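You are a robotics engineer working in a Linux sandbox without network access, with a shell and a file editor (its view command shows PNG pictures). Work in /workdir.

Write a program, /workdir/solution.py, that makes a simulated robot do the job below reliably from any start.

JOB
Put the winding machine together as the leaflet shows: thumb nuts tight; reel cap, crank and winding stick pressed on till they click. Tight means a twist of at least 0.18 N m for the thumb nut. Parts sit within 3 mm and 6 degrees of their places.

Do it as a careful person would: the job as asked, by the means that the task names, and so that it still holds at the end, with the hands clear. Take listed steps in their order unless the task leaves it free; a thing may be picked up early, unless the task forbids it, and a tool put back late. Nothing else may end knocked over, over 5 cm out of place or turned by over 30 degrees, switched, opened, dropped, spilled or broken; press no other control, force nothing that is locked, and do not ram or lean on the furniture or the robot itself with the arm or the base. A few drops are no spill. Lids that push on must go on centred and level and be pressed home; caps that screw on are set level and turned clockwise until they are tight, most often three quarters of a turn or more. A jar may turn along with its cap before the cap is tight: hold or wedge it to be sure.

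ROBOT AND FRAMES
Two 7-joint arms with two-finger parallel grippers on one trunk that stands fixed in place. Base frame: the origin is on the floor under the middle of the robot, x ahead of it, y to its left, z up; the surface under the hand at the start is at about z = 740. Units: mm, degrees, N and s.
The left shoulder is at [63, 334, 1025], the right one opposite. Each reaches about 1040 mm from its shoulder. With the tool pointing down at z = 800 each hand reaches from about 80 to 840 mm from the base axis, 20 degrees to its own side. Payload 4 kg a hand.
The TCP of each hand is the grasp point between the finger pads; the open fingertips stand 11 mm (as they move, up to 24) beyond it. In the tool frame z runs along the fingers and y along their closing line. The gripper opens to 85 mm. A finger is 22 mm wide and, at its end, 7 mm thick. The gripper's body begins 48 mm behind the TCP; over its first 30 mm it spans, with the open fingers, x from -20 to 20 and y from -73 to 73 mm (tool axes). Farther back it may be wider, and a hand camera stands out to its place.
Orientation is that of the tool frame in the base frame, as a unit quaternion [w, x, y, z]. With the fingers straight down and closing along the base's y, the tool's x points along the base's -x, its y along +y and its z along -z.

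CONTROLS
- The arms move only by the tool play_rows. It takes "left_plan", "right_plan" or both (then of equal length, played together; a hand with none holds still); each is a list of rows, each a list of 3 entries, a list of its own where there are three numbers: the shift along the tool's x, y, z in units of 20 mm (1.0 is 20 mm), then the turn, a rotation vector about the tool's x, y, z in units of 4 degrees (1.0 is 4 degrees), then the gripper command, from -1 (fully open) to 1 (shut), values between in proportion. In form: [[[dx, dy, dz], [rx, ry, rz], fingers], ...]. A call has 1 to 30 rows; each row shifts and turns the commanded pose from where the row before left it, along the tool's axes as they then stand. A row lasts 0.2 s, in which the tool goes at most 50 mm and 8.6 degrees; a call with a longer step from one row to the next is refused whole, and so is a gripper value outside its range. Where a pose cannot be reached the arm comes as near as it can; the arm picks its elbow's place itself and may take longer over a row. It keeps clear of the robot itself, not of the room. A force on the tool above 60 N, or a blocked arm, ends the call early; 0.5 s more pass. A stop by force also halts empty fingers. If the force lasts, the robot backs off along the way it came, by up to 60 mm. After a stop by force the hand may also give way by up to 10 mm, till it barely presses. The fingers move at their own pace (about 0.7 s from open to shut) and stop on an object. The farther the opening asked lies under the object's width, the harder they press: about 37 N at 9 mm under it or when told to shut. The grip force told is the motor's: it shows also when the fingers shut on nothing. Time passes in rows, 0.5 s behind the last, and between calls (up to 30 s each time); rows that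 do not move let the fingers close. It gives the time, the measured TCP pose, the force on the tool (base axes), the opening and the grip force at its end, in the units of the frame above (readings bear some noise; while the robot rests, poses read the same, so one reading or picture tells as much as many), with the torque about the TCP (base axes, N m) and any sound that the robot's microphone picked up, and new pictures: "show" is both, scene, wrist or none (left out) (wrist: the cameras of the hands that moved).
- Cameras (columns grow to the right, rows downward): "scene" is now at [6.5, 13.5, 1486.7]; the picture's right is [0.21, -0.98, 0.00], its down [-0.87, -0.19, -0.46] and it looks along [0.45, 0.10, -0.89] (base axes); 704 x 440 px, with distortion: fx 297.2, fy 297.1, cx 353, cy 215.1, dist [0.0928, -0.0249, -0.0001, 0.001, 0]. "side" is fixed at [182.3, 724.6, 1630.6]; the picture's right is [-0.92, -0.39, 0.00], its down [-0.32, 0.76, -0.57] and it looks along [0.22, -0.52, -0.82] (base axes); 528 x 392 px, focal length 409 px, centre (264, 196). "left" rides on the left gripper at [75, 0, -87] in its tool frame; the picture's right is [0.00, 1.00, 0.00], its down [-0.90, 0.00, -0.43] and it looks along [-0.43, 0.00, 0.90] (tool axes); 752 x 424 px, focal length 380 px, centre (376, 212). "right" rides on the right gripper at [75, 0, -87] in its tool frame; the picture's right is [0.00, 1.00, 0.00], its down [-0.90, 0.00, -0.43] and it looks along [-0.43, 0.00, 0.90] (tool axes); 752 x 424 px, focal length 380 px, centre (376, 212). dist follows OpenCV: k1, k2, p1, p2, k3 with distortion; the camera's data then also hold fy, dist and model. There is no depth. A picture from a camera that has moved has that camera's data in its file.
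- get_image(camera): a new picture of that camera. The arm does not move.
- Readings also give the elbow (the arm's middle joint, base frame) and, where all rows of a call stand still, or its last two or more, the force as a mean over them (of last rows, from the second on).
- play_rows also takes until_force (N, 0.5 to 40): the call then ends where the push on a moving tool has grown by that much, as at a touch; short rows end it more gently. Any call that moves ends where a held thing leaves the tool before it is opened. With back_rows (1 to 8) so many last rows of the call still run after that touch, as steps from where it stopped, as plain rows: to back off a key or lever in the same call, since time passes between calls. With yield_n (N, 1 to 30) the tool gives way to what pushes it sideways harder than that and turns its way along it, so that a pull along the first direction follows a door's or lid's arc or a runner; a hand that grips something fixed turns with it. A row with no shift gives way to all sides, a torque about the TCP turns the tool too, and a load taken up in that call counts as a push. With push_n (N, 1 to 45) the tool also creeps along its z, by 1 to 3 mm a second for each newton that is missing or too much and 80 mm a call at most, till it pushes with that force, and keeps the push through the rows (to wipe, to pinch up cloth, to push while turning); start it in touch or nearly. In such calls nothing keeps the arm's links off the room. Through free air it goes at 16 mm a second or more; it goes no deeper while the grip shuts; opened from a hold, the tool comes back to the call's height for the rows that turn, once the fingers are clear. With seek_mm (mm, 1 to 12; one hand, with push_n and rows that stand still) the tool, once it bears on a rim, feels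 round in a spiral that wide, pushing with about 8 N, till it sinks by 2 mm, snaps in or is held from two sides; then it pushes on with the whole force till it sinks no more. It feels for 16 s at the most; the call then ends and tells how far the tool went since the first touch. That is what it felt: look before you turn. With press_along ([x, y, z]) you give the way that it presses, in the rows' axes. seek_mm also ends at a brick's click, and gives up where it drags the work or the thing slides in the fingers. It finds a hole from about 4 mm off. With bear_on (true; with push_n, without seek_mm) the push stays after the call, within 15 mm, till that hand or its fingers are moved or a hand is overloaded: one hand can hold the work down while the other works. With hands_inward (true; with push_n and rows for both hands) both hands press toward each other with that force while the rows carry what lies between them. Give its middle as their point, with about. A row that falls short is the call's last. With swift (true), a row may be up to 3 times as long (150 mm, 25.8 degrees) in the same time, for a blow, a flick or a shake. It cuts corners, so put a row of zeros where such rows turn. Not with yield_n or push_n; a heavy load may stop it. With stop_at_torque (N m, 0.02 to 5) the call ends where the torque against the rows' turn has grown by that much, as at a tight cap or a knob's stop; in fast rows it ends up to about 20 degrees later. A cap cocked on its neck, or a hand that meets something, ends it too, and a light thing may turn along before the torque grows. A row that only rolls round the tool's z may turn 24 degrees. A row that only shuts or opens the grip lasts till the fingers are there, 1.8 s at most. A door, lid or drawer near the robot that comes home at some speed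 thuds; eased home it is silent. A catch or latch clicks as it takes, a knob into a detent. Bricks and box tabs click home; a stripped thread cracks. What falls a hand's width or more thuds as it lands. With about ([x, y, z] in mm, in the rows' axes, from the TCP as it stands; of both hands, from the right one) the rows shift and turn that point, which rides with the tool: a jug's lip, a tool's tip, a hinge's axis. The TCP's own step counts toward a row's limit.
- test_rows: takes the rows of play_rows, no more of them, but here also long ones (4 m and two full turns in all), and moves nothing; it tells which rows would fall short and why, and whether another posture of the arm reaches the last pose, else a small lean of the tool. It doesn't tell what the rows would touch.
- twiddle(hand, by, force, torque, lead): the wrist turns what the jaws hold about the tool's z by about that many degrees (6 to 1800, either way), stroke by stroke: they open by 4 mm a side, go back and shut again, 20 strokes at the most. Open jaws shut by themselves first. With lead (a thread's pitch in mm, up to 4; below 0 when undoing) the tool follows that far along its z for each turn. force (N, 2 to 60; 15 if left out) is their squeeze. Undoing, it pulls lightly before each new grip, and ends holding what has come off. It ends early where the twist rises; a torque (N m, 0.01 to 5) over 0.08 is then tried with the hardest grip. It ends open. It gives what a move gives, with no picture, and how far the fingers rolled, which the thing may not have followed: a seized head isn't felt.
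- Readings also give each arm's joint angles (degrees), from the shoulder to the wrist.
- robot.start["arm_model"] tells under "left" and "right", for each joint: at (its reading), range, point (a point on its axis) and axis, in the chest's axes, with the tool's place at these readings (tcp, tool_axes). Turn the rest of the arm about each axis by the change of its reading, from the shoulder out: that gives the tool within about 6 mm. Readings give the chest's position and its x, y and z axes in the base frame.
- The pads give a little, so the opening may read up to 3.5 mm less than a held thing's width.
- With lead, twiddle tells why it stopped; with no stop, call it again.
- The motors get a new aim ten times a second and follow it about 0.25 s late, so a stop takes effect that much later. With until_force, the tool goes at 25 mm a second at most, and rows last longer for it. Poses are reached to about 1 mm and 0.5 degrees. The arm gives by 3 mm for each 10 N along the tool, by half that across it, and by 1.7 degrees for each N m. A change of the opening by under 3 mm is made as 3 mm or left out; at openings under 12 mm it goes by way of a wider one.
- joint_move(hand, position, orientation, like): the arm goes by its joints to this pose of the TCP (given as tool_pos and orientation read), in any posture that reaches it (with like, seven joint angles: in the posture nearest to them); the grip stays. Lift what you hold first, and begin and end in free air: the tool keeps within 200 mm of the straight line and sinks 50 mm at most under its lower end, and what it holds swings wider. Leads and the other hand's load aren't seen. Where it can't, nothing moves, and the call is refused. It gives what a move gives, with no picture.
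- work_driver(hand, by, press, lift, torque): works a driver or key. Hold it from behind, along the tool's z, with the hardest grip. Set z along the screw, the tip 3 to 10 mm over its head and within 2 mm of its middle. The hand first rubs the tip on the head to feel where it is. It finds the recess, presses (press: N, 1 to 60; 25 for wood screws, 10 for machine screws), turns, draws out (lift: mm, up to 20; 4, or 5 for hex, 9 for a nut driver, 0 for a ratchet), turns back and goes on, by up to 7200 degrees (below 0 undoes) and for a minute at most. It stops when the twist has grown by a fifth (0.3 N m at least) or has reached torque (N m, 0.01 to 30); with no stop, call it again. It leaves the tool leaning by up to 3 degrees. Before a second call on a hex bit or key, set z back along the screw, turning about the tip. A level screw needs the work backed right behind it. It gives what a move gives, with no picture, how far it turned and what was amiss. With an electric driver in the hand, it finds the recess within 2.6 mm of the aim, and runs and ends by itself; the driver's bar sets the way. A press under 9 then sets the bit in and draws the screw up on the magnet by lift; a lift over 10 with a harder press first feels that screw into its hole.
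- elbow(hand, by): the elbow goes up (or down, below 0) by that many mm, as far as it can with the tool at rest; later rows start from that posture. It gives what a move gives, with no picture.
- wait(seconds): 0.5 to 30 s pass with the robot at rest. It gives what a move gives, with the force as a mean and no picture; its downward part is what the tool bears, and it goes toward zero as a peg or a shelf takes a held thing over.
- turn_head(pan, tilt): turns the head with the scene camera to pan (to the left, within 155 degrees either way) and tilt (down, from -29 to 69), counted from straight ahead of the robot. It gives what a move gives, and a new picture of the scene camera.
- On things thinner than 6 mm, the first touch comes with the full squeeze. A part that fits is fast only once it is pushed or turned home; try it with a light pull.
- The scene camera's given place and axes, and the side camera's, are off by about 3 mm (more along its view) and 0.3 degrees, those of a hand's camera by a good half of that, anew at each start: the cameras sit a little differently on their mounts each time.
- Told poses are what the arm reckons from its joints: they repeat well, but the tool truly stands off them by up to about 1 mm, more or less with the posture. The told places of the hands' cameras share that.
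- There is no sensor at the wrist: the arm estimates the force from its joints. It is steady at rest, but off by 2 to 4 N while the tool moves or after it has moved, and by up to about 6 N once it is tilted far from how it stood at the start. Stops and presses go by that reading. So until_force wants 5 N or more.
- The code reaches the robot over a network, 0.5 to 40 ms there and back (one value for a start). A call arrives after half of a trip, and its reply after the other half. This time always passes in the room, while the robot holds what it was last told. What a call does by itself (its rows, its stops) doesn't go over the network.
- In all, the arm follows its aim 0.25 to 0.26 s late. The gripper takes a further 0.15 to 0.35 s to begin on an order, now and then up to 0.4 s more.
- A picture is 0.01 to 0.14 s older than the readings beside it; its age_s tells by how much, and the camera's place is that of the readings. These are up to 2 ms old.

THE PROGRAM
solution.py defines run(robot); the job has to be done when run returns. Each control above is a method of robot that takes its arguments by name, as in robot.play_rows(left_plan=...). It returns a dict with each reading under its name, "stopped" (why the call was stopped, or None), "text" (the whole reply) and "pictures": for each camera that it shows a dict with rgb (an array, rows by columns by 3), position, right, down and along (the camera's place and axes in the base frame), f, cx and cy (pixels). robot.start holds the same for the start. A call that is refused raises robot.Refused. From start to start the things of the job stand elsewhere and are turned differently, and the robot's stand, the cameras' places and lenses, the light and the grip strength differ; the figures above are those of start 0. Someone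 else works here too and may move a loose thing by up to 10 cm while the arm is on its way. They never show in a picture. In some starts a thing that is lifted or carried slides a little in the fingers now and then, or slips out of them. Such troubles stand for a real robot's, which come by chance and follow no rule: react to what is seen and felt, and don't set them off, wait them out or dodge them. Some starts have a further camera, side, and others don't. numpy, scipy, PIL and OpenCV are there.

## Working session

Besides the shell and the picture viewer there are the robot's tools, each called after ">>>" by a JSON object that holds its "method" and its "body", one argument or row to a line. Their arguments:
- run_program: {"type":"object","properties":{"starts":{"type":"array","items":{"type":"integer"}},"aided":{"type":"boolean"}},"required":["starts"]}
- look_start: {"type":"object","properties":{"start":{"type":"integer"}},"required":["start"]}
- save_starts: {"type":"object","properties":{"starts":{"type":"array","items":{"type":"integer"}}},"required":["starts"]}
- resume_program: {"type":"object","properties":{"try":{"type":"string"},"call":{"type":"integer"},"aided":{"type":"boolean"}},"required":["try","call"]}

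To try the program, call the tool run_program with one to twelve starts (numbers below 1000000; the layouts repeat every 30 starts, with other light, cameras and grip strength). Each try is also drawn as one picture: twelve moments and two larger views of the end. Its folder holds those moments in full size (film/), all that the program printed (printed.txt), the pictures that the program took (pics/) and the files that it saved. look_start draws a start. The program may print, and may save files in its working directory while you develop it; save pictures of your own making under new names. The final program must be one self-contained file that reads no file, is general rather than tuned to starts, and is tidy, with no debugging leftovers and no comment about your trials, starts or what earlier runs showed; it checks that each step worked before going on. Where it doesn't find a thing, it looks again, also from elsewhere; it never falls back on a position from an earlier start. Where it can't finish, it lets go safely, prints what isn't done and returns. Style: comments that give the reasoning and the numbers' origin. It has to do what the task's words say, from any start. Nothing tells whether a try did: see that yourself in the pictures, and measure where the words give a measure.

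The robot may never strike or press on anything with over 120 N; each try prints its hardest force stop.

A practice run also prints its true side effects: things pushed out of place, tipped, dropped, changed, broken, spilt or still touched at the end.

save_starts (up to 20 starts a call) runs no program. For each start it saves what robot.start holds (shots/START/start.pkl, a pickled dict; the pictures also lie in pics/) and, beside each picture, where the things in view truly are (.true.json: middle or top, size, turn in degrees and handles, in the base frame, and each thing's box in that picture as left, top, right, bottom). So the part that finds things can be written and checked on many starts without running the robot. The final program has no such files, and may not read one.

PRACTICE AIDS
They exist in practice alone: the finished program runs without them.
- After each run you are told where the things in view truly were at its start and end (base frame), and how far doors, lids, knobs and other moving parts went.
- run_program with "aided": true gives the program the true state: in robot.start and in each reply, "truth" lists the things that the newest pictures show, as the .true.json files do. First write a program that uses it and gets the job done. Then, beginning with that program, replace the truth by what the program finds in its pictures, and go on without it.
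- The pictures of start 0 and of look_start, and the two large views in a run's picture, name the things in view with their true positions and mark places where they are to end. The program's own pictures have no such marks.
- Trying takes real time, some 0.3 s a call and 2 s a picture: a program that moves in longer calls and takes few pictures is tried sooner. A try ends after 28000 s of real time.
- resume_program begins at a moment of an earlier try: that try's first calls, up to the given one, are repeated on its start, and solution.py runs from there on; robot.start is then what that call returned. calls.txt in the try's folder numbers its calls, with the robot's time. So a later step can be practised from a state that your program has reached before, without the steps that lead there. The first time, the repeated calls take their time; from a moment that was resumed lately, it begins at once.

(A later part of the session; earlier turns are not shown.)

```bash
cd /workdir && cat src/a_head.py src/c_parts.py src/g_arm.py
```

```text
"""Put the winding machine together as its leaflet shows."""
import math
from collections import Counter, namedtuple
from functools import cached_property, lru_cache

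import cv2
import numpy as np
from scipy.spatial import ConvexHull
from scipy.spatial.transform import Rotation

# ---------------------------------------------------------------- geometry

UP = np.array([0.0, 0.0, 1.0])


def unit(v):
    return v / np.linalg.norm(v, axis=-1, keepdims=True)


def turn(axis, degrees):
    return Rotation.from_rotvec(unit(np.asarray(axis, float)) * math.radians(degrees)).as_matrix()


def rotvec(matrix):
    return Rotation.from_matrix(matrix).as_rotvec()


def angle_between(a, b):
    return math.degrees(math.acos(np.clip(unit(a) @ unit(b), -1, 1)))


def heading(v):
    return math.degrees(math.atan2(v[1], v[0]))


def wrap(degrees):
    return (degrees + 180) % 360 - 180


class Pose:
    """A rigid placement: the columns of R are its axes, t is its origin."""

    def __init__(self, t=(0, 0, 0), R=np.eye(3)):
        self.t, self.R = np.array(t, float), np.array(R, float)

    def __matmul__(self, other):
        return Pose(self(other.t), self.R @ other.R)

    def __call__(self, points):
        return np.asarray(points, float) @ self.R.T + self.t

    def local(self, points):
        return (np.asarray(points, float) - self.t) @ self.R

    def inverse(self):
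        return Pose(-self.t @ self.R, self.R.T)

    def shifted(self, by):
        return Pose(self.t + by, self.R)

    def twisted(self, twist, pivot):
        """Shifted by twist[:3] and turned by the rotation vector twist[3:] about pivot."""
        R = Rotation.from_rotvec(twist[3:]).as_matrix()
        return Pose(pivot + R @ (self.t - pivot) + twist[:3], R @ self.R)


def level(x, y, z, yaw=0.0):
    return Pose((x, y, z), turn(UP, yaw))


# ---------------------------------------------------------------- the kit
# Sizes in mm, measured from hand-camera pictures of the kit. A part's frame
# has its origin in the middle of its underside, on its bore, and z up.

TABLE = 740.0
PLATE_THICKNESS, TRAY_FLOOR = 10.0, 5.0

# Pins of the base plate: place in the plate's frame (x along it to the right,
# y away from the label, z = 0 on its top), radius and height.
PINS = {'spindle': (-3.5, 30, 3, 20), 'idler': (28, 30, 3, 20), 'drive': (75.5, 30, 3, 20),
        'left stud': (-50, 30, 4, 41), 'right stud': (122, 30, 4, 41), 'tension': (-35, -38, 4, 45),
        'roller': (30, -42, 3, 29), 'reel': (-105, -25, 4, 39)}


def plate_model():
    solids = [Box((-140, -65, -PLATE_THICKNESS), (140, 65, 0), 'green', rounding=2)]
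    label = [(57, -52, 0.2), (127, -52, 0.2), (127, -40, 0.2), (57, -40, 0.2)]
    marks = [segment(label[i - 1], label[i]) for i in range(4)]
    for name, (x, y, radius, height) in PINS.items():
        solids.append(Lathe([(radius, 0, None), (radius, height - 2, None), (radius - 1.6, height - 0.4, None)],
                            (x, y), rims=(1, 2)))
        if name in ('spindle', 'idler', 'drive'):       # the wheels run on brass washers
            solids.append(Lathe([(8, 0, None), (8, 3, None)], (x, y), rims=()))
            marks.append(ring(8, 3, (x, y)))
    return Model(solids, marks, crease_weight=0)


def wheel_model(radius, colour, shaft):
    face = radius - 2.5                                 # the rest is the rubber tyre
    solids = [Lathe([(3.5, 0, colour), (face, 0, 'black'), (radius, 0.6, 'black'), (radius, 13.4, 'black'),
                     (face, 14, colour), (6 if shaft else 4, 14, None)], rims=(2, 3))]
    marks = [ring(face, 14), ring(face, 0), ring(3.6, 0)]
    if shaft:
        solids.append(Lathe([(6, 14, 'steel'), (6, 46, None), (5, 47, 'steel'), (0, 47, None)]))
    else:
        marks.append(ring(3.6, 14))
    return Model(solids, marks)


def bored(profile, bore, rims=None, spacing=1.5):
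    """A turned part with a bore right through."""
    height = profile[-1][1]
    return Model([Lathe(profile, rims=rims)], [ring(bore, 0, spacing=spacing), ring(bore, height, spacing=spacing)],
                 spacing)


PLATE = plate_model()
MODELS = {
    'spindle wheel': wheel_model(12, 'blue', True),
    'idler wheel': wheel_model(19, 'white', False),
    'drive wheel': wheel_model(28, 'red', True),
    'sleeve': bored([(5, 0, 'black'), (9, 0, 'black'), (9, 20, 'black'), (5, 20, None)], 4.8, (1, 2)),
    'bridge bar': Model([Box((-100, -14, 0), (100, 14, 8), 'steel')],
                        [ring(r, z, (x, 0)) for x, r in ((-86, 5), (-39.5, 7), (39.5, 7), (86, 5)) for z in (0, 8)]),
    'thumb nut': bored([(5, 0, 'brass'), (8.5, 0, 'brass'), (8.5, 5, 'brass'), (12.7, 5, 'brass'), (12.7, 13.3, 'brass'),
                        (12, 14, 'brass'), (5, 14, None)], 4.6, (1, 3, 4)),
    'disc': bored([(5, 0, 'steel'), (8, 0, 'steel'), (8, 2, 'steel'), (13, 2, 'steel'), (13, 7, 'steel'), (5.5, 8, None)],
                  5, (1, 3, 4)),
    'spring': bored([(5, 0, None), (6.5, 0, 'steel'), (6.5, 16, 'steel'), (5, 16, None)], 5, (1, 2), 1.2),
    'roller': bored([(4, 0, 'white'), (10, 0, 'white'), (10, 3, 'white'), (8.5, 7, 'white'), (8.5, 17, 'white'),
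                     (10, 21, 'white'), (10, 24, 'white'), (4, 24, None)], 3.7, (1, 2, 5, 6)),
    'reel': bored([(5, 0, 'wood'), (25, 0, 'wood'), (25, 3, 'wood'), (23.5, 3, 'pink'), (23.5, 23, 'wood'),
                   (25, 23, 'wood'), (25, 26, 'wood'), (5, 26, None)], 4.5, (1, 2, 5, 6), 2.0),
    'cap': Model([Lathe([(4.5, 0, 'yellow'), (9, 0, 'yellow'), (9, 13, 'yellow'), (6, 16, 'yellow'), (0, 16, None)],
                        rims=(1, 2, 3))], [ring(4.2, 0)], 1.5),
    'stick': Model([Lathe([(6, 0, 'wood'), (14, 0, 'wood'), (14, 12, 'wood'), (8.5, 60.5, 'wood'), (6, 64.5, 'wood'),
                           (0, 64.5, None)], rims=(1, 3, 4))], [ring(6.3, 0)], crease_weight=0),
    # The crank's x points from the hub to the knob.
    'crank': Model([Lathe([(6, 0, 'steel'), (9.7, 0, 'steel'), (9.7, 13.2, 'steel'), (0, 13.2, None)], rims=(1, 2)),
                    Box((8, -6, 6), (42.7, 6, 12.2), 'steel'),
                    Lathe([(4.5, 12.2, 'black'), (7.1, 16.5, 'black'), (7.1, 34, 'black'), (3.3, 35.7, 'black'),
                           (0, 35.7, None)], (36, 0), rims=(1, 2, 3))], [ring(6.2, 0)], 1.5),
    'block': Model([Box((-6, -15, 0), (6, 15, 6), 'wood')]),    # the crank's rest in its tray
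}


def outline(half_x, half_y, z, spacing):
    corners = [(-half_x, -half_y, z), (half_x, -half_y, z), (half_x, half_y, z), (-half_x, half_y, z)]
    return [segment(corners[i - 1], corners[i], spacing) for i in range(4)]


# A tray's frame lies in the middle of its floor. It is found by its felt.
FELT = Model([Box((-121, -136, -2), (121, 136, 0))], outline(121, 136, 0.2, 6.0), 300.0, crease_weight=0)
RIM = Model([Box((x, -145, -5), (x + 5, 145, 7)) for x in (-130, 125)]
            + [Box((-130, y, -5), (130, y + 5, 7)) for y in (-145, 140)])
TRESTLE = Model([Box((-5, -25, 0), (5, 25, 12))])       # two carry the bridge bar, 40 mm from its middle
# The leaflet stands 60 mm or more behind the plate and leans back by about
# 25 degrees. These steps, in the plate's frame, lie in front of it.
LEAFLET = Model([Box((-280, 120 + z / 3, -10), (280, 400, z + 30)) for z in range(0, 330, 30)], spacing=200.0)
TOUCHED = Model([Box((-11, -4, 0), (11, 4, 2))])        # whatever a fingertip has come down on

# ---------------------------------------------------------------- the arms

DOWN = np.diag([-1.0, 1.0, -1.0])       # fingers down, camera on the robot's side
TOUCH, BUMP = 8, 15     # N: over the error of the force reading in a short, straight move, and in any move
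# The hand camera in the tool's frame, from the robot's description.
HAND_CAMERA = Pose((75, 0, -87), np.column_stack([(0, 1, 0), unit(np.array([-0.9034, 0, -0.4288])),
                                                  unit(np.array([-0.4288, 0, 0.9034]))]))


def pointing_down(yaw):
    return turn(UP, yaw) @ DOWN


def upright(tool):
    """The tool's pose with its tilt taken out."""
    axis = np.cross(tool.R[:, 2], -UP)
    if np.linalg.norm(axis) < 1e-9:
        return tool
    return Pose(tool.t, turn(axis, angle_between(tool.R[:, 2], -UP)) @ tool.R)


def tip_reach(opening):
    """How far the fingertips stand beyond the TCP. The fingers swing on 57 mm
    links; this gives the stated 11 mm when open and 24 mm when shut."""
    return math.sqrt(57.15 ** 2 - (opening / 2 - 4.9) ** 2) - 32.7


def grip_command(opening):
    return float(np.clip(1 - opening / 42.5, -1, 1))


@lru_cache(None)
def hand_model(opening):
    """Boxes round the fingers, their links, the body and the wrist."""
    tip, inner = tip_reach(opening), opening / 2
    boxes = [Box((-20, -38 - inner * 0.83, -80), (20, 38 + inner * 0.83, -48)),
             Box((-46, -46, -320), (80, 46, -105)), Box((-38, -42, -105), (38, 42, -70))]
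    for side in (-1, 1):
        for half, y0, y1, z0, z1 in ((11, inner, inner + 7.5, tip - 40, tip),
                                     (8, inner + 7, inner + 14, tip - 40, tip - 14),
                                     (14, inner + 2, inner + 28, tip - 62, tip - 36),
                                     (20, 0.5 * inner + 6, inner + 24, -60, tip - 44)):
            ys = sorted((side * y0, side * y1))
            boxes.append(Box((-half, ys[0], z0), (half, ys[1], z1)))
    return Model(boxes, spacing=3.0)


@lru_cache(None)
def hand_points(*openings):
    """Points all over the hand and its camera at these openings, fingertips first."""
    models = [hand_model(opening) for opening in openings] + [Model([Box((40, -46, -130), (95, 46, -78))], spacing=4.0)]
    points = np.vstack([part for model in models for part in [model.skin] + [line[0] for line in model.creases]])
    points = points[points[:, 2] > -150]
    return points[np.argsort(-points[:, 2])]


class Trouble(Exception):
    """A move went wrong. where is the place to look over before trying again."""

    def __init__(self, what, where=None):
        super().__init__(what)
        self.where = where


class Arm:
    """One arm. Rows are relative, so the commanded pose is kept here as aim."""

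    def __init__(self, link, name):
        self.link, self.name = link, name
        self.side = 1 if name == 'left' else -1
        model = link.robot.start['arm_model'][name]
        points = np.array(model['point'])
        self.shoulder = np.array([*points[0, :2], points[1, 2]]) + link.reading['chest position']
        self.upper = np.linalg.norm(points[3] - points[1])
        self.fore = np.linalg.norm(points[5] - points[3])
        self.hand = np.linalg.norm(model['tcp'] - points[5])
        self.aim = self.pose
        self.asked = self.opening
        self.load = None
        self.barred = []        # poses that the arm has failed to reach
        # Far enough out for the other arm to work anywhere within its reach.
        self.parking = Pose((330, 600 * self.side, 1080), pointing_down(90 * self.side))
        # Found by looking: how its camera sits, what that shows for grey, and where it sees the plate.
        self.mount_error, self.grey, self.plate = Pose(), (0, 0, 0), None

    def read(self, what):
        return self.link.reading[f'{self.name}_{what}']

    @property
    def pose(self):
        w, x, y, z = self.read('orientation')
        return Pose(self.read('tool_pos'), Rotation.from_quat([x, y, z, w]).as_matrix())

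    @property
    def opening(self):
        return self.read('grip_width')

    @property
    def force(self):
        return np.array(self.read('ft_force'))

    def load_height(self, goal):
        """How far the held part is above a pose."""
        return (self.pose @ self.load.pose).t[2] - goal.t[2]

    def joints_for(self, pose):
        """Joint angles for a pose with the elbow straight up, or None."""
        to_wrist = pose.t - self.hand * pose.R[:, 2] - self.shoulder
        span = np.linalg.norm(to_wrist)
        cosine = (span ** 2 - self.upper ** 2 - self.fore ** 2) / (2 * self.upper * self.fore)
        if abs(cosine) > 1:
            return None
        elbow, azimuth = math.acos(cosine), heading(to_wrist)
        lift = math.acos(to_wrist[2] / span) - math.atan2(self.fore * math.sin(elbow),
                                                          self.upper + self.fore * cosine)
        forearm = turn(UP, azimuth) @ turn((0, 1, 0), math.degrees(lift + elbow))
        w = forearm.T @ pose.R
        roll, spin = math.atan2(w[1, 2], w[0, 2]), math.atan2(-w[2, 1], w[2, 0])
        return np.degrees([-self.side * math.radians(azimuth), lift, 0, elbow,
                           self.side * roll, math.acos(np.clip(w[2, 2], -1, 1)), self.side * spin])

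    def spine(self, pose, q):
        """Points along the arm's middle, from the shoulder to the TCP, at joint angles q."""
        elbow = self.shoulder + turn(UP, -self.side * q[0]) @ turn((0, 1, 0), q[1]) @ (self.upper * UP)
        joints = [self.shoulder, elbow, pose.t - self.hand * pose.R[:, 2], pose.t]
        return np.vstack([np.linspace(a, b, 5) for a, b in zip(joints, joints[1:])])

    @cached_property
    def parked_partner(self):
        return self.spine(self.parking, self.joints_for(self.parking)) * [1, -1, 1]

    def slack(self, pose):
        """Degrees to spare at the joint nearest to its end or to a singular
        posture; below zero the pose is out of reach. The robot also keeps the
        middles of its arms some 150 mm apart."""
        q = self.joints_for(pose)
        if q is None or any(np.linalg.norm(pose.t - other.t) < 130 and np.trace(pose.R.T @ other.R) > 2.5
                            for other in self.barred):      # within 41 degrees
            return -90.0
        slack = min(q[3] - 5, 145 - q[3], 115 - q[5], q[5] - 12, 120 - abs(q[4]), 168 - abs(q[6]), 120 - abs(q[0]))
        if slack > 0 and self.side * pose.t[1] < 0:
            apart = np.linalg.norm(self.spine(pose, q)[:, None] - self.parked_partner, axis=-1).min()
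            return min(slack, (apart - 190) / 4)
        return slack

    def within_reach(self, pose):
        """The pose, drawn in toward easy reach till the arm can take it."""
        away = (pose.t - self.shoulder) * [1, 1, 0]
        inward = unit(away) * np.sign(450 - np.linalg.norm(away))
        return next((p for p in (pose.shifted(d * inward) for d in range(0, 300, 2)) if self.slack(p) > 2), pose)

    def path(self, start, goal, step, degrees=8.0):
        """Poses on the straight way to goal. The wrist rolls the way round
        that its last joint allows."""
        cross = np.cross(start.R[:, 2], goal.R[:, 2])
        tilt = angle_between(start.R[:, 2], goal.R[:, 2])
        axis = cross if np.linalg.norm(cross) > 1e-9 else UP
        roll = heading((start.R.T @ turn(axis, -tilt) @ goal.R)[:, 0])
        q0, q1 = self.joints_for(start), self.joints_for(goal)
        if q0 is not None and q1 is not None:
            wrist = self.read('joint angles')[6] if start is self.aim else q0[6]
            roll += 360 * round((self.side * (q1[6] - wrist) - roll) / 360)
        n = max(1, math.ceil(np.linalg.norm(goal.t - start.t) / step), math.ceil(math.hypot(tilt, roll) / degrees))
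        return [Pose(start.t + s * (goal.t - start.t), turn(axis, s * tilt) @ start.R @ turn(UP, s * roll))
                for s in np.arange(1, n + 1) / n]

    def play(self, poses, **options):
        """Follows the poses, one a row. Returns why it stopped early, or None."""
        while poses:
            poses = self.path(self.aim, poses[0], 49, 8.5) + poses[1:]
            rows, at = [], self.aim
            for pose in poses[:30]:
                step = at.inverse() @ pose
                rows.append([(step.t / 20).round(6).tolist(), (np.degrees(rotvec(step.R)) / 4).round(6).tolist(),
                             grip_command(self.asked)])
                at = pose
            reply = self.link.call('play_rows', **{f'{self.name}_plan': rows}, **options)
            stopped = reply['stopped'] or next((f'{key}: {reply[key]}' for key in reply if 'out of reach' in key), None)
            # An aim that is not the robot's own would send long moves astray. Poses are
            # reached to about 1 mm and 0.5 degrees; beyond that, the measured one is nearer.
            error = at.inverse() @ self.pose
            astray = np.linalg.norm(error.t) > 3 or np.linalg.norm(rotvec(error.R)) > math.radians(0.6)
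            if astray and not options: log('    astray', error.t.round(1), np.degrees(rotvec(error.R)).round(1))  # DEV
            self.aim = self.pose if stopped or astray or 'push_n' in options else at
            if stopped:
                return stopped
            poses = poses[30:]
        return None

    def move(self, *goals, step=40.0, **options):
        """Goes straight from goal to goal, resting a row at each so that no corner is cut."""
        poses, at = [], self.aim
        for goal in goals:
            if np.linalg.norm(goal.t - at.t) > 0.01 or not np.allclose(goal.R, at.R, atol=1e-4):
                poses += self.path(at, goal, step) + [goal]
            at = goal
        stopped = self.play(poses + [at], **options)
        if not stopped and not options and np.linalg.norm(self.aim.t - at.t) > 3:       # the aim was astray
            stopped = self.play(self.path(self.aim, at, step) + [at], until_force=BUMP)
        return stopped

    def settle(self, goal):
        """Goes to a pose close by and takes out the arm's lag, of up to 2 mm.
        Part of that is friction, which the next move releases, hence the 0.7."""
        stopped = self.move(goal, step=15)
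        for _ in range(2):
            error = np.concatenate([goal.t - self.pose.t, rotvec(goal.R @ self.pose.R.T)])
            if stopped or np.linalg.norm(error[:3]) + 100 * np.linalg.norm(error[3:]) < 0.6:
                break
            stopped = self.move(self.aim.twisted(0.7 * error, self.aim.t))
        return stopped

    def set_opening(self, opening):
        self.asked = opening
        self.play([self.aim] * 2)

    def take_posture(self, pose):
        """Goes to pose by the joints, elbow up, whatever the posture was. Tells whether it could."""
        x, y, z, w = Rotation.from_matrix(pose.R).as_quat()
        try:
            stopped = self.link.call('joint_move', hand=self.name, position=pose.t.tolist(), orientation=[w, x, y, z],
                                     like=self.joints_for(pose).tolist())['stopped']
        except self.link.robot.Refused:
            log('joint_move refused')  # DEV
            return False
        self.aim = self.pose if stopped else pose
        return not stopped

    def look(self):
        picture = self.link.call('get_image', camera=self.name)['pictures'][self.name]
        view = View(picture, self.mount_error, self.grey)
        view.tool = view.told @ HAND_CAMERA.inverse()       # finer than the rounded quaternion
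        view.blockers.append((hand_model(round(self.opening)), view.tool))
        return view


class Link:
    """The robot, its newest readings and the number of clicks heard so far."""

    def __init__(self, robot):
        self.robot, self.reading, self.clicks = robot, dict(robot.start), 0

    def call(self, control, **arguments):
        reply = getattr(self.robot, control)(**arguments)
        self.reading.update(reply)
        self.clicks += any(sound in str(reply.get('heard')) for sound in ('click', 'snap'))
        CALLS[0] += 1  # DEV
        if reply.get('heard'): log('   HEARD', reply['heard'])  # DEV
        return reply
```

```bash
cd /workdir && cat src/j_job.py
```

```text
# ---------------------------------------------------------------- the job

def on_pin(kind, pin, height):
    return f'{kind} on the {pin} pin', kind, level(*PINS[pin][:2], height)


# The leaflet's steps, with each part's seat in the plate's frame. The heights
# add up from the washers (3 mm) and the parts' own sizes.
STEPS = [on_pin('spindle wheel', 'spindle', 3), on_pin('idler wheel', 'idler', 3), on_pin('drive wheel', 'drive', 3),
         on_pin('sleeve', 'left stud', 0), on_pin('sleeve', 'right stud', 0),
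         ('bridge bar over the studs', 'bridge bar', level(36, 30, 20)),
         on_pin('thumb nut', 'left stud', 28), on_pin('thumb nut', 'right stud', 28),
         on_pin('disc', 'tension', 0), on_pin('disc', 'tension', 8), on_pin('spring', 'tension', 16),
         on_pin('thumb nut', 'tension', 31), on_pin('roller', 'roller', 0), on_pin('reel', 'reel', 0),
         on_pin('cap', 'reel', 28), on_pin('crank', 'drive', 40), on_pin('stick', 'spindle', 42)]
PRESSED = ('cap', 'crank', 'stick')
PITCH, THREAD = 1.25, 7.5       # mm: the studs' pitch, and how far over its seat a nut is set on
TIGHT, FIRM = 0.2, 0.33         # N m: a little over what the job asks, and about all that the fingers can pass on
LEANS = [0] + [sign * lean for lean in (15, 35, 55, 75, 90, 105, 125, 145) for sign in (1, -1)]


class Job:
    def __init__(self, robot):
        self.link = Link(robot)
        self.bench = Bench(self.link)

    def first_move(self, ground, thing, seat, moves, room, slack):
        """The first of so many moves that bring a part to its seat, or None. The
        moves before the last set it down: to hand it on to the other arm, to
        stand it up, or to lay it so that it can be stood up."""
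        for arm in self.bench.nearest_arms(thing.middle):
            if moves == 1:
                goals = alike(thing.kind, arm.plate @ seat, 5) if thing.standing else []
            else:
                goals = self.bench.resting_places(ground, thing.kind, moves == 2)
            for _ in range(8):
                move = best_move(arm, ground, thing, goals, (0,) if moves == 1 else LEANS, room, slack)
                if not move:
                    break
                # Later moves need wider margins, as a part never ends quite where it is put.
                if moves == 1 or self.first_move(ground, Thing(thing.kind, move.goal), seat, moves - 1, 4, 8):
                    return move
                goals = [goal for goal in goals if np.linalg.norm(goal.t - move.goal.t) > 80
                         or not (thing.kind in ROUND and moves == 2 or np.allclose(goal.R, move.goal.R, atol=0.1))]
        return None

    def next_move(self, kind, seat):
        """The next move toward filling a seat, and whether it is the last. Room
        to spare comes first, few moves second."""
        things = sorted(self.bench.find(kind), key=lambda thing: -thing.score)
        grounds = [self.bench.ground(self.bench.nearest_arms(thing.middle)[0], thing) for thing in things]
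        for room in (3, 1):
            for moves in (1, 2, 3, 4):
                for thing, ground in zip(things, grounds):
                    if move := self.first_move(ground, thing, seat, moves, room, 3):
                        return move, moves == 1
        raise Trouble(f'there is no room to take hold of the {kind}', things[0].middle)

    def take(self, move):
        """Looks at the part from straight above and from where the hand will go down, then grips it."""
        bench, arm, thing, hold = self.bench, move.arm, move.thing, move.hold
        hand, before = move.start @ hold.hand, thing.pose
        lift = (top_of(thing) + 10 - hand(hold.points)[:, 2].min()) * UP
        arm.asked = hold.width + GAPE
        R = upright(hand).R
        bench.travel(arm, arm.within_reach(Pose(thing.middle + 115 * UP - 55 * R[:, 0], R)))
        views = [arm.look()]
        bench.travel(arm, hand.shifted(lift))
        views.append(arm.look())
        for view in views:
            view.blockers += [(other.model, other.pose) for other in bench.loose + bench.machine(arm)[1:]
                              if other is not thing and np.linalg.norm(other.middle - thing.middle) < 120]
        doubtful = thing.score < SURE
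        there = bench.measure(thing, views).score > LIKELY and edge_support(thing.model, thing.pose, views[1:]) > 0.35
        sup = [round(edge_support(thing.model, thing.pose, [v]), 2) for v in views]  # DEV
        change = thing.pose @ before.inverse()
        start = change @ move.start
        log(' see', round(thing.score, 2), sup, (start.t - move.start.t).round(1), np.degrees(rotvec(change.R)).round(1), true(self.link, thing))  # DEV
        if not there:
            bench.loose.remove(thing)
            bench.mistaken += [thing] * doubtful
            raise Trouble(f'the {thing.kind} is not where it was seen', thing.middle)
        if np.linalg.norm((start @ hold.hand).t - hand.t) > 3 or np.linalg.norm(rotvec(change.R)) > math.radians(6):
            raise Trouble(f'the {thing.kind} lies a little otherwise than it was seen')

        hand = start @ hold.hand
        arm.settle(hand.shifted(lift))
        stopped = arm.move(arm.aim.shifted(-lift), step=4, until_force=TOUCH)
        if stopped and arm.pose.t[2] > hand.t[2] + 1.5:
            log(' blocked', (arm.pose.t - hand.t).round(1), arm.force)  # DEV
            bench.unseen += [Thing('unseen', arm.pose @ Pose((0, side * (arm.asked / 2 + 4), tip_reach(arm.asked))), TOUCHED)
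                             for side in (-1, 1)]
            arm.move(hand.shifted(lift), step=15)
            raise Trouble(f'the fingers met something on their way to the {thing.kind}', thing.middle)
        if not stopped and np.linalg.norm(arm.pose.t - hand.t) > 0.8:
            arm.settle(hand)
        held = arm.pose.inverse() @ start
        held.t[1] = hold.hand.inverse().t[1]        # the fingers centre it
        arm.set_opening(0)
        log(' grip', arm.opening, arm.force, (held.t - hold.hand.inverse().t).round(1))  # DEV
        bench.loose.remove(thing)
        if not hold.width - 4 < arm.opening < hold.width + 2:
            self.let_go(arm, hold.width, lift[2])
            raise Trouble(f'the fingers did not close properly on the {thing.kind}', thing.middle)
        arm.load = Load(thing.kind, held, hold)
        arm.move(arm.aim.shifted(lift), step=10)
        self.check_grip(arm)

    def check_grip(self, arm):
        if arm.opening < arm.load.hold.width - 5:
            kind, arm.load = arm.load.kind, None
            log(' LOST', arm.pose.t.round(), short(self.link))  # DEV
            raise Trouble(f'the {kind} slipped out of the fingers', arm.pose.t)

    def let_go(self, arm, width, rise):
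        arm.set_opening(width + GAPE)
        arm.load = None
        arm.move(arm.aim.shifted(rise * UP), step=15)

    def hover(self, arm, goal):
        """Carries the part to 6 mm over whatever lies under its goal, and finds
        how it now sits in the fingers. Gives its height over goal and the picture."""
        load = arm.load
        skin = goal(np.vstack([load.model.skin, (0, 0, 0), load.model.hi * UP]))      # with the ends of its bore
        height = 6 + max(0, (self.bench.ground(arm).heights(skin, 2) - skin[:, 2]).max())
        self.bench.travel(arm, (goal @ load.pose.inverse()).shifted(height * UP))
        self.check_grip(arm)
        view = arm.look()
        load.find_in(view)
        log('   hover', arm.opening, true(self.link, Thing(load.kind, view.tool @ load.pose)))  # DEV
        view.blockers.append((load.model, view.tool @ load.pose))
        return height, view

    def lower(self, arm, goal, height):
        """Lowers the part from that height to goal, till it bears on something."""
        arm.settle((goal @ arm.load.pose.inverse()).shifted(height * UP))
        unslid = arm.pose.t[2] - (goal @ arm.load.hold.hand).t[2]      # in case the picture has misled
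        arm.move(arm.aim.shifted(-(max(height, unslid) + 2.5) * UP), step=2.5, until_force=TOUCH)
        log(' down', goal.local((arm.pose @ arm.load.pose).t).round(1), arm.force, short(self.link))  # DEV
        self.check_grip(arm)

    def set_down(self, arm, goal):
        load = arm.load
        self.lower(arm, goal, self.hover(arm, goal)[0])
        thing = Thing(load.kind, goal)
        self.let_go(arm, load.hold.width, top_of(thing) + 10 - arm.pose(load.hold.points)[:, 2].min())
        self.bench.loose.append(thing)

    def mount(self, arm, goal):
        """Puts the held part on its pin, makes it fast there and checks it."""
        bench, load, clicks = self.bench, arm.load, self.link.clicks
        seat = arm.plate.inverse() @ goal
        # How high it may come to bear and yet be on the pin. The pin's top is 8 mm or more over any seat.
        limit = THREAD + 2.5 if load.kind == 'thumb nut' else 6.5 if load.kind in PRESSED else 3.5
        for _ in range(3):
            height, view = self.hover(arm, goal)
            plate = bench.plate_in(arm, view)
            log(' plate', ((plate @ seat).t - goal.t).round(1), round(edge_support(PLATE, plate, [view]), 2))  # DEV
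            if edge_support(PLATE, plate, [view]) < 0.35:       # half of what it shows at its worst
                self.put_aside(arm)
                for each in bench.arms:
                    bench.find_plate(each)
                raise Trouble('the base plate was not where it had been seen')
            goal = plate @ seat
            self.lower(arm, goal, height)
            if arm.load_height(goal) > limit:
                arm.play([arm.aim] * 3, push_n=10, seek_mm=3)
                log(' seek', goal.local((arm.pose @ load.pose).t).round(1), arm.force, short(self.link))  # DEV
                self.check_grip(arm)
            if arm.load_height(goal) < limit:
                break
            arm.move(arm.aim.shifted((height - arm.load_height(goal)) * UP), step=10)
        else:
            raise Trouble(f'the {load.kind} did not go on')
        if load.kind == 'thumb nut':
            self.tighten(arm, goal)
        elif load.kind in PRESSED:
            # From about 20 N a part slides in the fingers; the stick alone is tall enough to bear on the palm then.
            self.press(arm, (16, 25, 35, 45, 45) if load.kind == 'stick' else (16,), clicks)
        thing, over = Thing(load.kind, goal), max(height, load.model.hi[2]) + 10
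        self.let_go(arm, load.hold.width, goal.t[2] + over - arm.pose(load.hold.points)[:, 2].min())
        if load.kind in PRESSED and self.link.clicks == clicks:
            self.press_from_above(arm, thing, clicks)
        if not (self.link.clicks > clicks if load.kind in PRESSED
                else load.kind == 'thumb nut' or self.is_seen(arm, thing)):
            bench.loose.append(thing)       # if it is there, it will be put on afresh
            raise Trouble(f'the {load.kind} is not home')
        bench.mounted.append((load.kind, seat))

    def is_seen(self, arm, thing):
        """Whether a part shows on its seat, from here or else from another side.
        One picture gives a height to within about 3 mm."""
        seat = thing.pose
        for yaw in (None, 90, 180):
            if yaw:
                R = pointing_down(yaw * arm.side)
                self.bench.travel(arm, arm.within_reach(Pose(thing.middle + 90 * UP - 20 * R[:, 0], R)))
            view = arm.look()
            view.blockers += [(other.model, other.pose) for other in self.bench.machine(arm)[1:]]
            seen = fit(thing.model, seat, [view], freedom(0.4, 0.4, 3, 0, 0, 0 if thing.kind in ROUND else 3),
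                       (6, 4, 2, 1.5))
            log(' seen', seat.local(seen.t).round(1), round(heading((seat.R.T @ seen.R)[:, 0]), 1), round(edge_support(thing.model, seen, [view]), 2), round(colour_support(thing.model, seen, [view]), 2), 'seat', true(self.link, thing))  # DEV
            if edge_support(thing.model, seen, [view]) > 0.45 and abs(seen.t[2] - seat.t[2]) < 4:
                return True
        return False

    def tighten(self, arm, seat):
        """Screws the held nut down till the wrist feels it tight, then gives it a firm last turn."""
        start, width, left, tight = arm.pose, arm.load.hold.width, THREAD, False
        for _ in range(9):
            degrees, twist = (30, FIRM) if tight else (700, TIGHT)
            reply = self.link.call('twiddle', hand=arm.name, by=degrees, force=15, torque=twist, lead=PITCH)
            left -= reply['fingers rolled'] / 360 * PITCH
            log('  twiddle', twist, (arm.pose.t - seat.t - (max(left, 0) + 27.5) * UP).round(1), arm.opening, arm.read('joint angles')[6], short(self.link), self.link.reading['t'])  # DEV
            # The fingers creep along the nut by up to 3 mm a call: their tips go back to 3.5 mm over its foot.
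            arm.aim = arm.pose
            arm.set_opening(width + GAPE)
            arm.settle(Pose((*start.t[:2], seat.t[2] + max(left, 0) + 3.5 + tip_reach(width)), start.R))
            if tight:
                return
            if 'nothing' in str(reply['stopped']) and not reply['fingers rolled']:
                arm.load = None
                raise Trouble('the thumb nut has left its stud', seat.t)
            # A twist that comes before most of the thread is used up is not the seat's.
            tight = 'torque asked' in str(reply['stopped']) and left < 2.5
        raise GiveUp('a thumb nut did not get tight')

    def press(self, arm, forces, clicks):
        """Pushes harder and harder till there is a click, giving way sideways so that the push stays straight."""
        for force in forces:
            if self.link.clicks == clicks:
                p0 = arm.pose.t  # DEV
                arm.play([arm.aim] * 8, push_n=force, yield_n=4)
                log('  press', force, (arm.pose.t - p0).round(1), arm.force, arm.opening, short(self.link))  # DEV
        arm.play([arm.aim] * 10, push_n=5)      # the push outlasts the call, so it is eased off
        log('  ease', arm.force, arm.opening, short(self.link))  # DEV

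    def press_from_above(self, arm, thing, clicks):
        """Presses a part that sits on its pin with the tips of the shut fingers."""
        top = thing.pose(thing.model.solids[0].hi[2] * UP)
        above = Pose(top + (tip_reach(0) + 8) * UP, upright(arm.aim).R)
        clear = arm.aim
        arm.set_opening(0)
        arm.settle(above)
        arm.move(arm.aim.shifted(-9 * UP), step=2.5, until_force=TOUCH)
        log('  top', (arm.pose.t - above.t + 8 * UP).round(1), arm.force)  # DEV
        self.press(arm, (25, 35, 45, 45), clicks)
        arm.move(clear, step=15)
        arm.set_opening(50)

    def reach_over(self, seat, grip):
        """Opens the handier arm's fingers 30 mm over a grip of a mounted part. Gives the arm and its pose for that grip."""
        frame, width, low, _ = grip
        hand = frame @ Pose((low + 3 + tip_reach(width)) * UP, DOWN)
        ways = [(ease, arm, pose @ hand @ level(0, 0, 0, flip)) for arm in self.bench.arms for flip in (0, 180)
                for ease, pose in reachable(arm, [arm.plate @ seat], hand @ level(0, 0, 0, flip), 3)]
        if not ways:
            raise Trouble('neither arm reaches the machine')
        _, arm, pose = max(ways, key=lambda way: way[0])
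        arm.asked = width + GAPE
        self.bench.travel(arm, pose.shifted(30 * UP))
        return arm, pose

    def straighten_crank(self):
        """The drive wheel has play on its pin, so pressing can leave the crank turned,
        or leaning by up to 5 degrees under its own weight. It is turned back by
        its hub, and righted by a pinch on its knob where that belongs."""
        seat, model = dict(self.bench.mounted)['crank'], MODELS['crank']
        hub, knob = GRIPS['crank'][:2]
        for _ in range(6):
            arm, hand = self.reach_over(seat, knob)
            view = arm.look()
            plate = self.bench.plate_in(arm, view)
            view.blockers = [blocker for blocker in view.blockers if blocker[0] is not model]
            seen = max((fit(model, plate @ seat @ level(x, 0, 0, yaw), [view], freedom(1.5, 0.7, 0.5, 0, 0, 3, plate.R))
                        for x in (0, 3) for yaw in (0, -4, 4, -9, 9)), key=lambda pose: edge_support(model, pose, [view]))
            off = (plate @ seat).inverse() @ seen
            lean, yaw = off(model.middle)[0] - model.middle[0], heading(off.R[:, 0])
            log(' crank', arm.name, (off(model.middle) - model.middle).round(1), round(yaw, 1), round(edge_support(model, seen, [view]), 2), true(self.link, Thing('crank', plate @ seat)))  # DEV
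            if abs(yaw) > 2.5:
                arm, hand = self.reach_over(seat, hub)
                self.pinch(arm, Pose(hand.t, turn(UP, yaw) @ hand.R), -yaw)
            elif abs(lean) > 1.2 or edge_support(model, seen, [view]) < 0.4:
                self.pinch(arm, plate @ arm.plate.inverse() @ hand, 0)
            else:
                return
        raise GiveUp('the crank does not stay straight')

    def pinch(self, arm, hand, degrees):
        """Goes down to a pose, shuts the fingers, turns by so much, and lets go."""
        opening = arm.asked
        arm.settle(hand.shifted(30 * UP))
        if not arm.move(arm.aim.shifted(-30 * UP), step=4, until_force=TOUCH):
            arm.set_opening(0)
            arm.move(Pose(arm.aim.t, turn(UP, degrees) @ arm.aim.R))
            arm.set_opening(opening)
        arm.move(hand.shifted(30 * UP), step=15)

    def put_aside(self, arm):
        """Frees the hand by setting its part down, in the way that it is held."""
        load, ground = arm.load, self.bench.ground(arm)
        places = [pose for standing in (True, False) for pose in self.bench.resting_places(ground, load.kind, standing)]
        _, _, goal = roomiest(ground, load.hold, reachable(arm, places, load.hold.hand, 8))
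        if goal is None:
            raise GiveUp(f'there is no room to set the {load.kind} down')
        self.set_down(arm, goal)

    def free_hands(self):
        for arm in self.bench.arms:
            if arm.load:
                self.check_grip(arm)
                self.put_aside(arm)

    def do_step(self, kind, seat):
        self.bench.unseen, self.bench.mistaken, doubtful = [], [], None
        for arm in self.bench.arms:
            arm.barred = []
        for _ in range(10):
            try:
                self.free_hands()
                if doubtful is not None:
                    place, doubtful = doubtful, None
                    self.bench.survey(place)
                move, direct = self.next_move(kind, seat)
                log('>', kind, move.arm.name, 'direct' if direct else 'prepare', 'worth', round(move.worth, 1), 'tilt', round(move.thing.tilt), 'hand', move.hold.hand.t.round(1), round(angle_between(move.hold.hand.R[:, 2], -UP)), 't', self.link.reading['t'])  # DEV
                self.take(move)
                if direct:
                    return self.mount(move.arm, move.goal)
                self.set_down(move.arm, move.goal)
            except Trouble as trouble:
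                print(f'Trying again: {trouble}.')
                log('TROUBLE', trouble)  # DEV
                doubtful = doubtful if trouble.where is None else trouble.where
        raise GiveUp(f'the {kind} could not be fitted')

    def withdraw(self):
        """Leaves nothing in the hands and takes them clear of the work."""
        for arm in sorted(self.bench.arms, key=lambda arm: arm.pose.t[2]):
            try:
                if arm.load:
                    self.put_aside(arm)
            except (GiveUp, Trouble):
                if arm.load:        # then it is left on whatever lies beneath
                    arm.move(arm.aim.shifted((TABLE - arm.aim.t[2]) * UP), step=4, until_force=TOUCH)
                    self.let_go(arm, arm.load.hold.width, 80)
            try:
                self.bench.travel(arm, arm.parking)
            except Trouble as trouble:
                print(f'Could not withdraw: {trouble}.')


def run(robot):
    job, done = Job(robot), 0
    try:
        job.bench.get_bearings()
        for _, kind, seat in STEPS:
            job.do_step(kind, seat)
            done += 1
        job.straighten_crank()
    except (GiveUp, Trouble, robot.Refused) as reason:
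        undone = [name for name, _, _ in STEPS[done:]] + ['setting the crank straight']
        print(f'Stopped: {reason}. Not done: ' + '; '.join(undone) + '.')
    job.withdraw()
    final(job)  # DEV
    log('END', done, job.link.reading['t'])  # DEV
```

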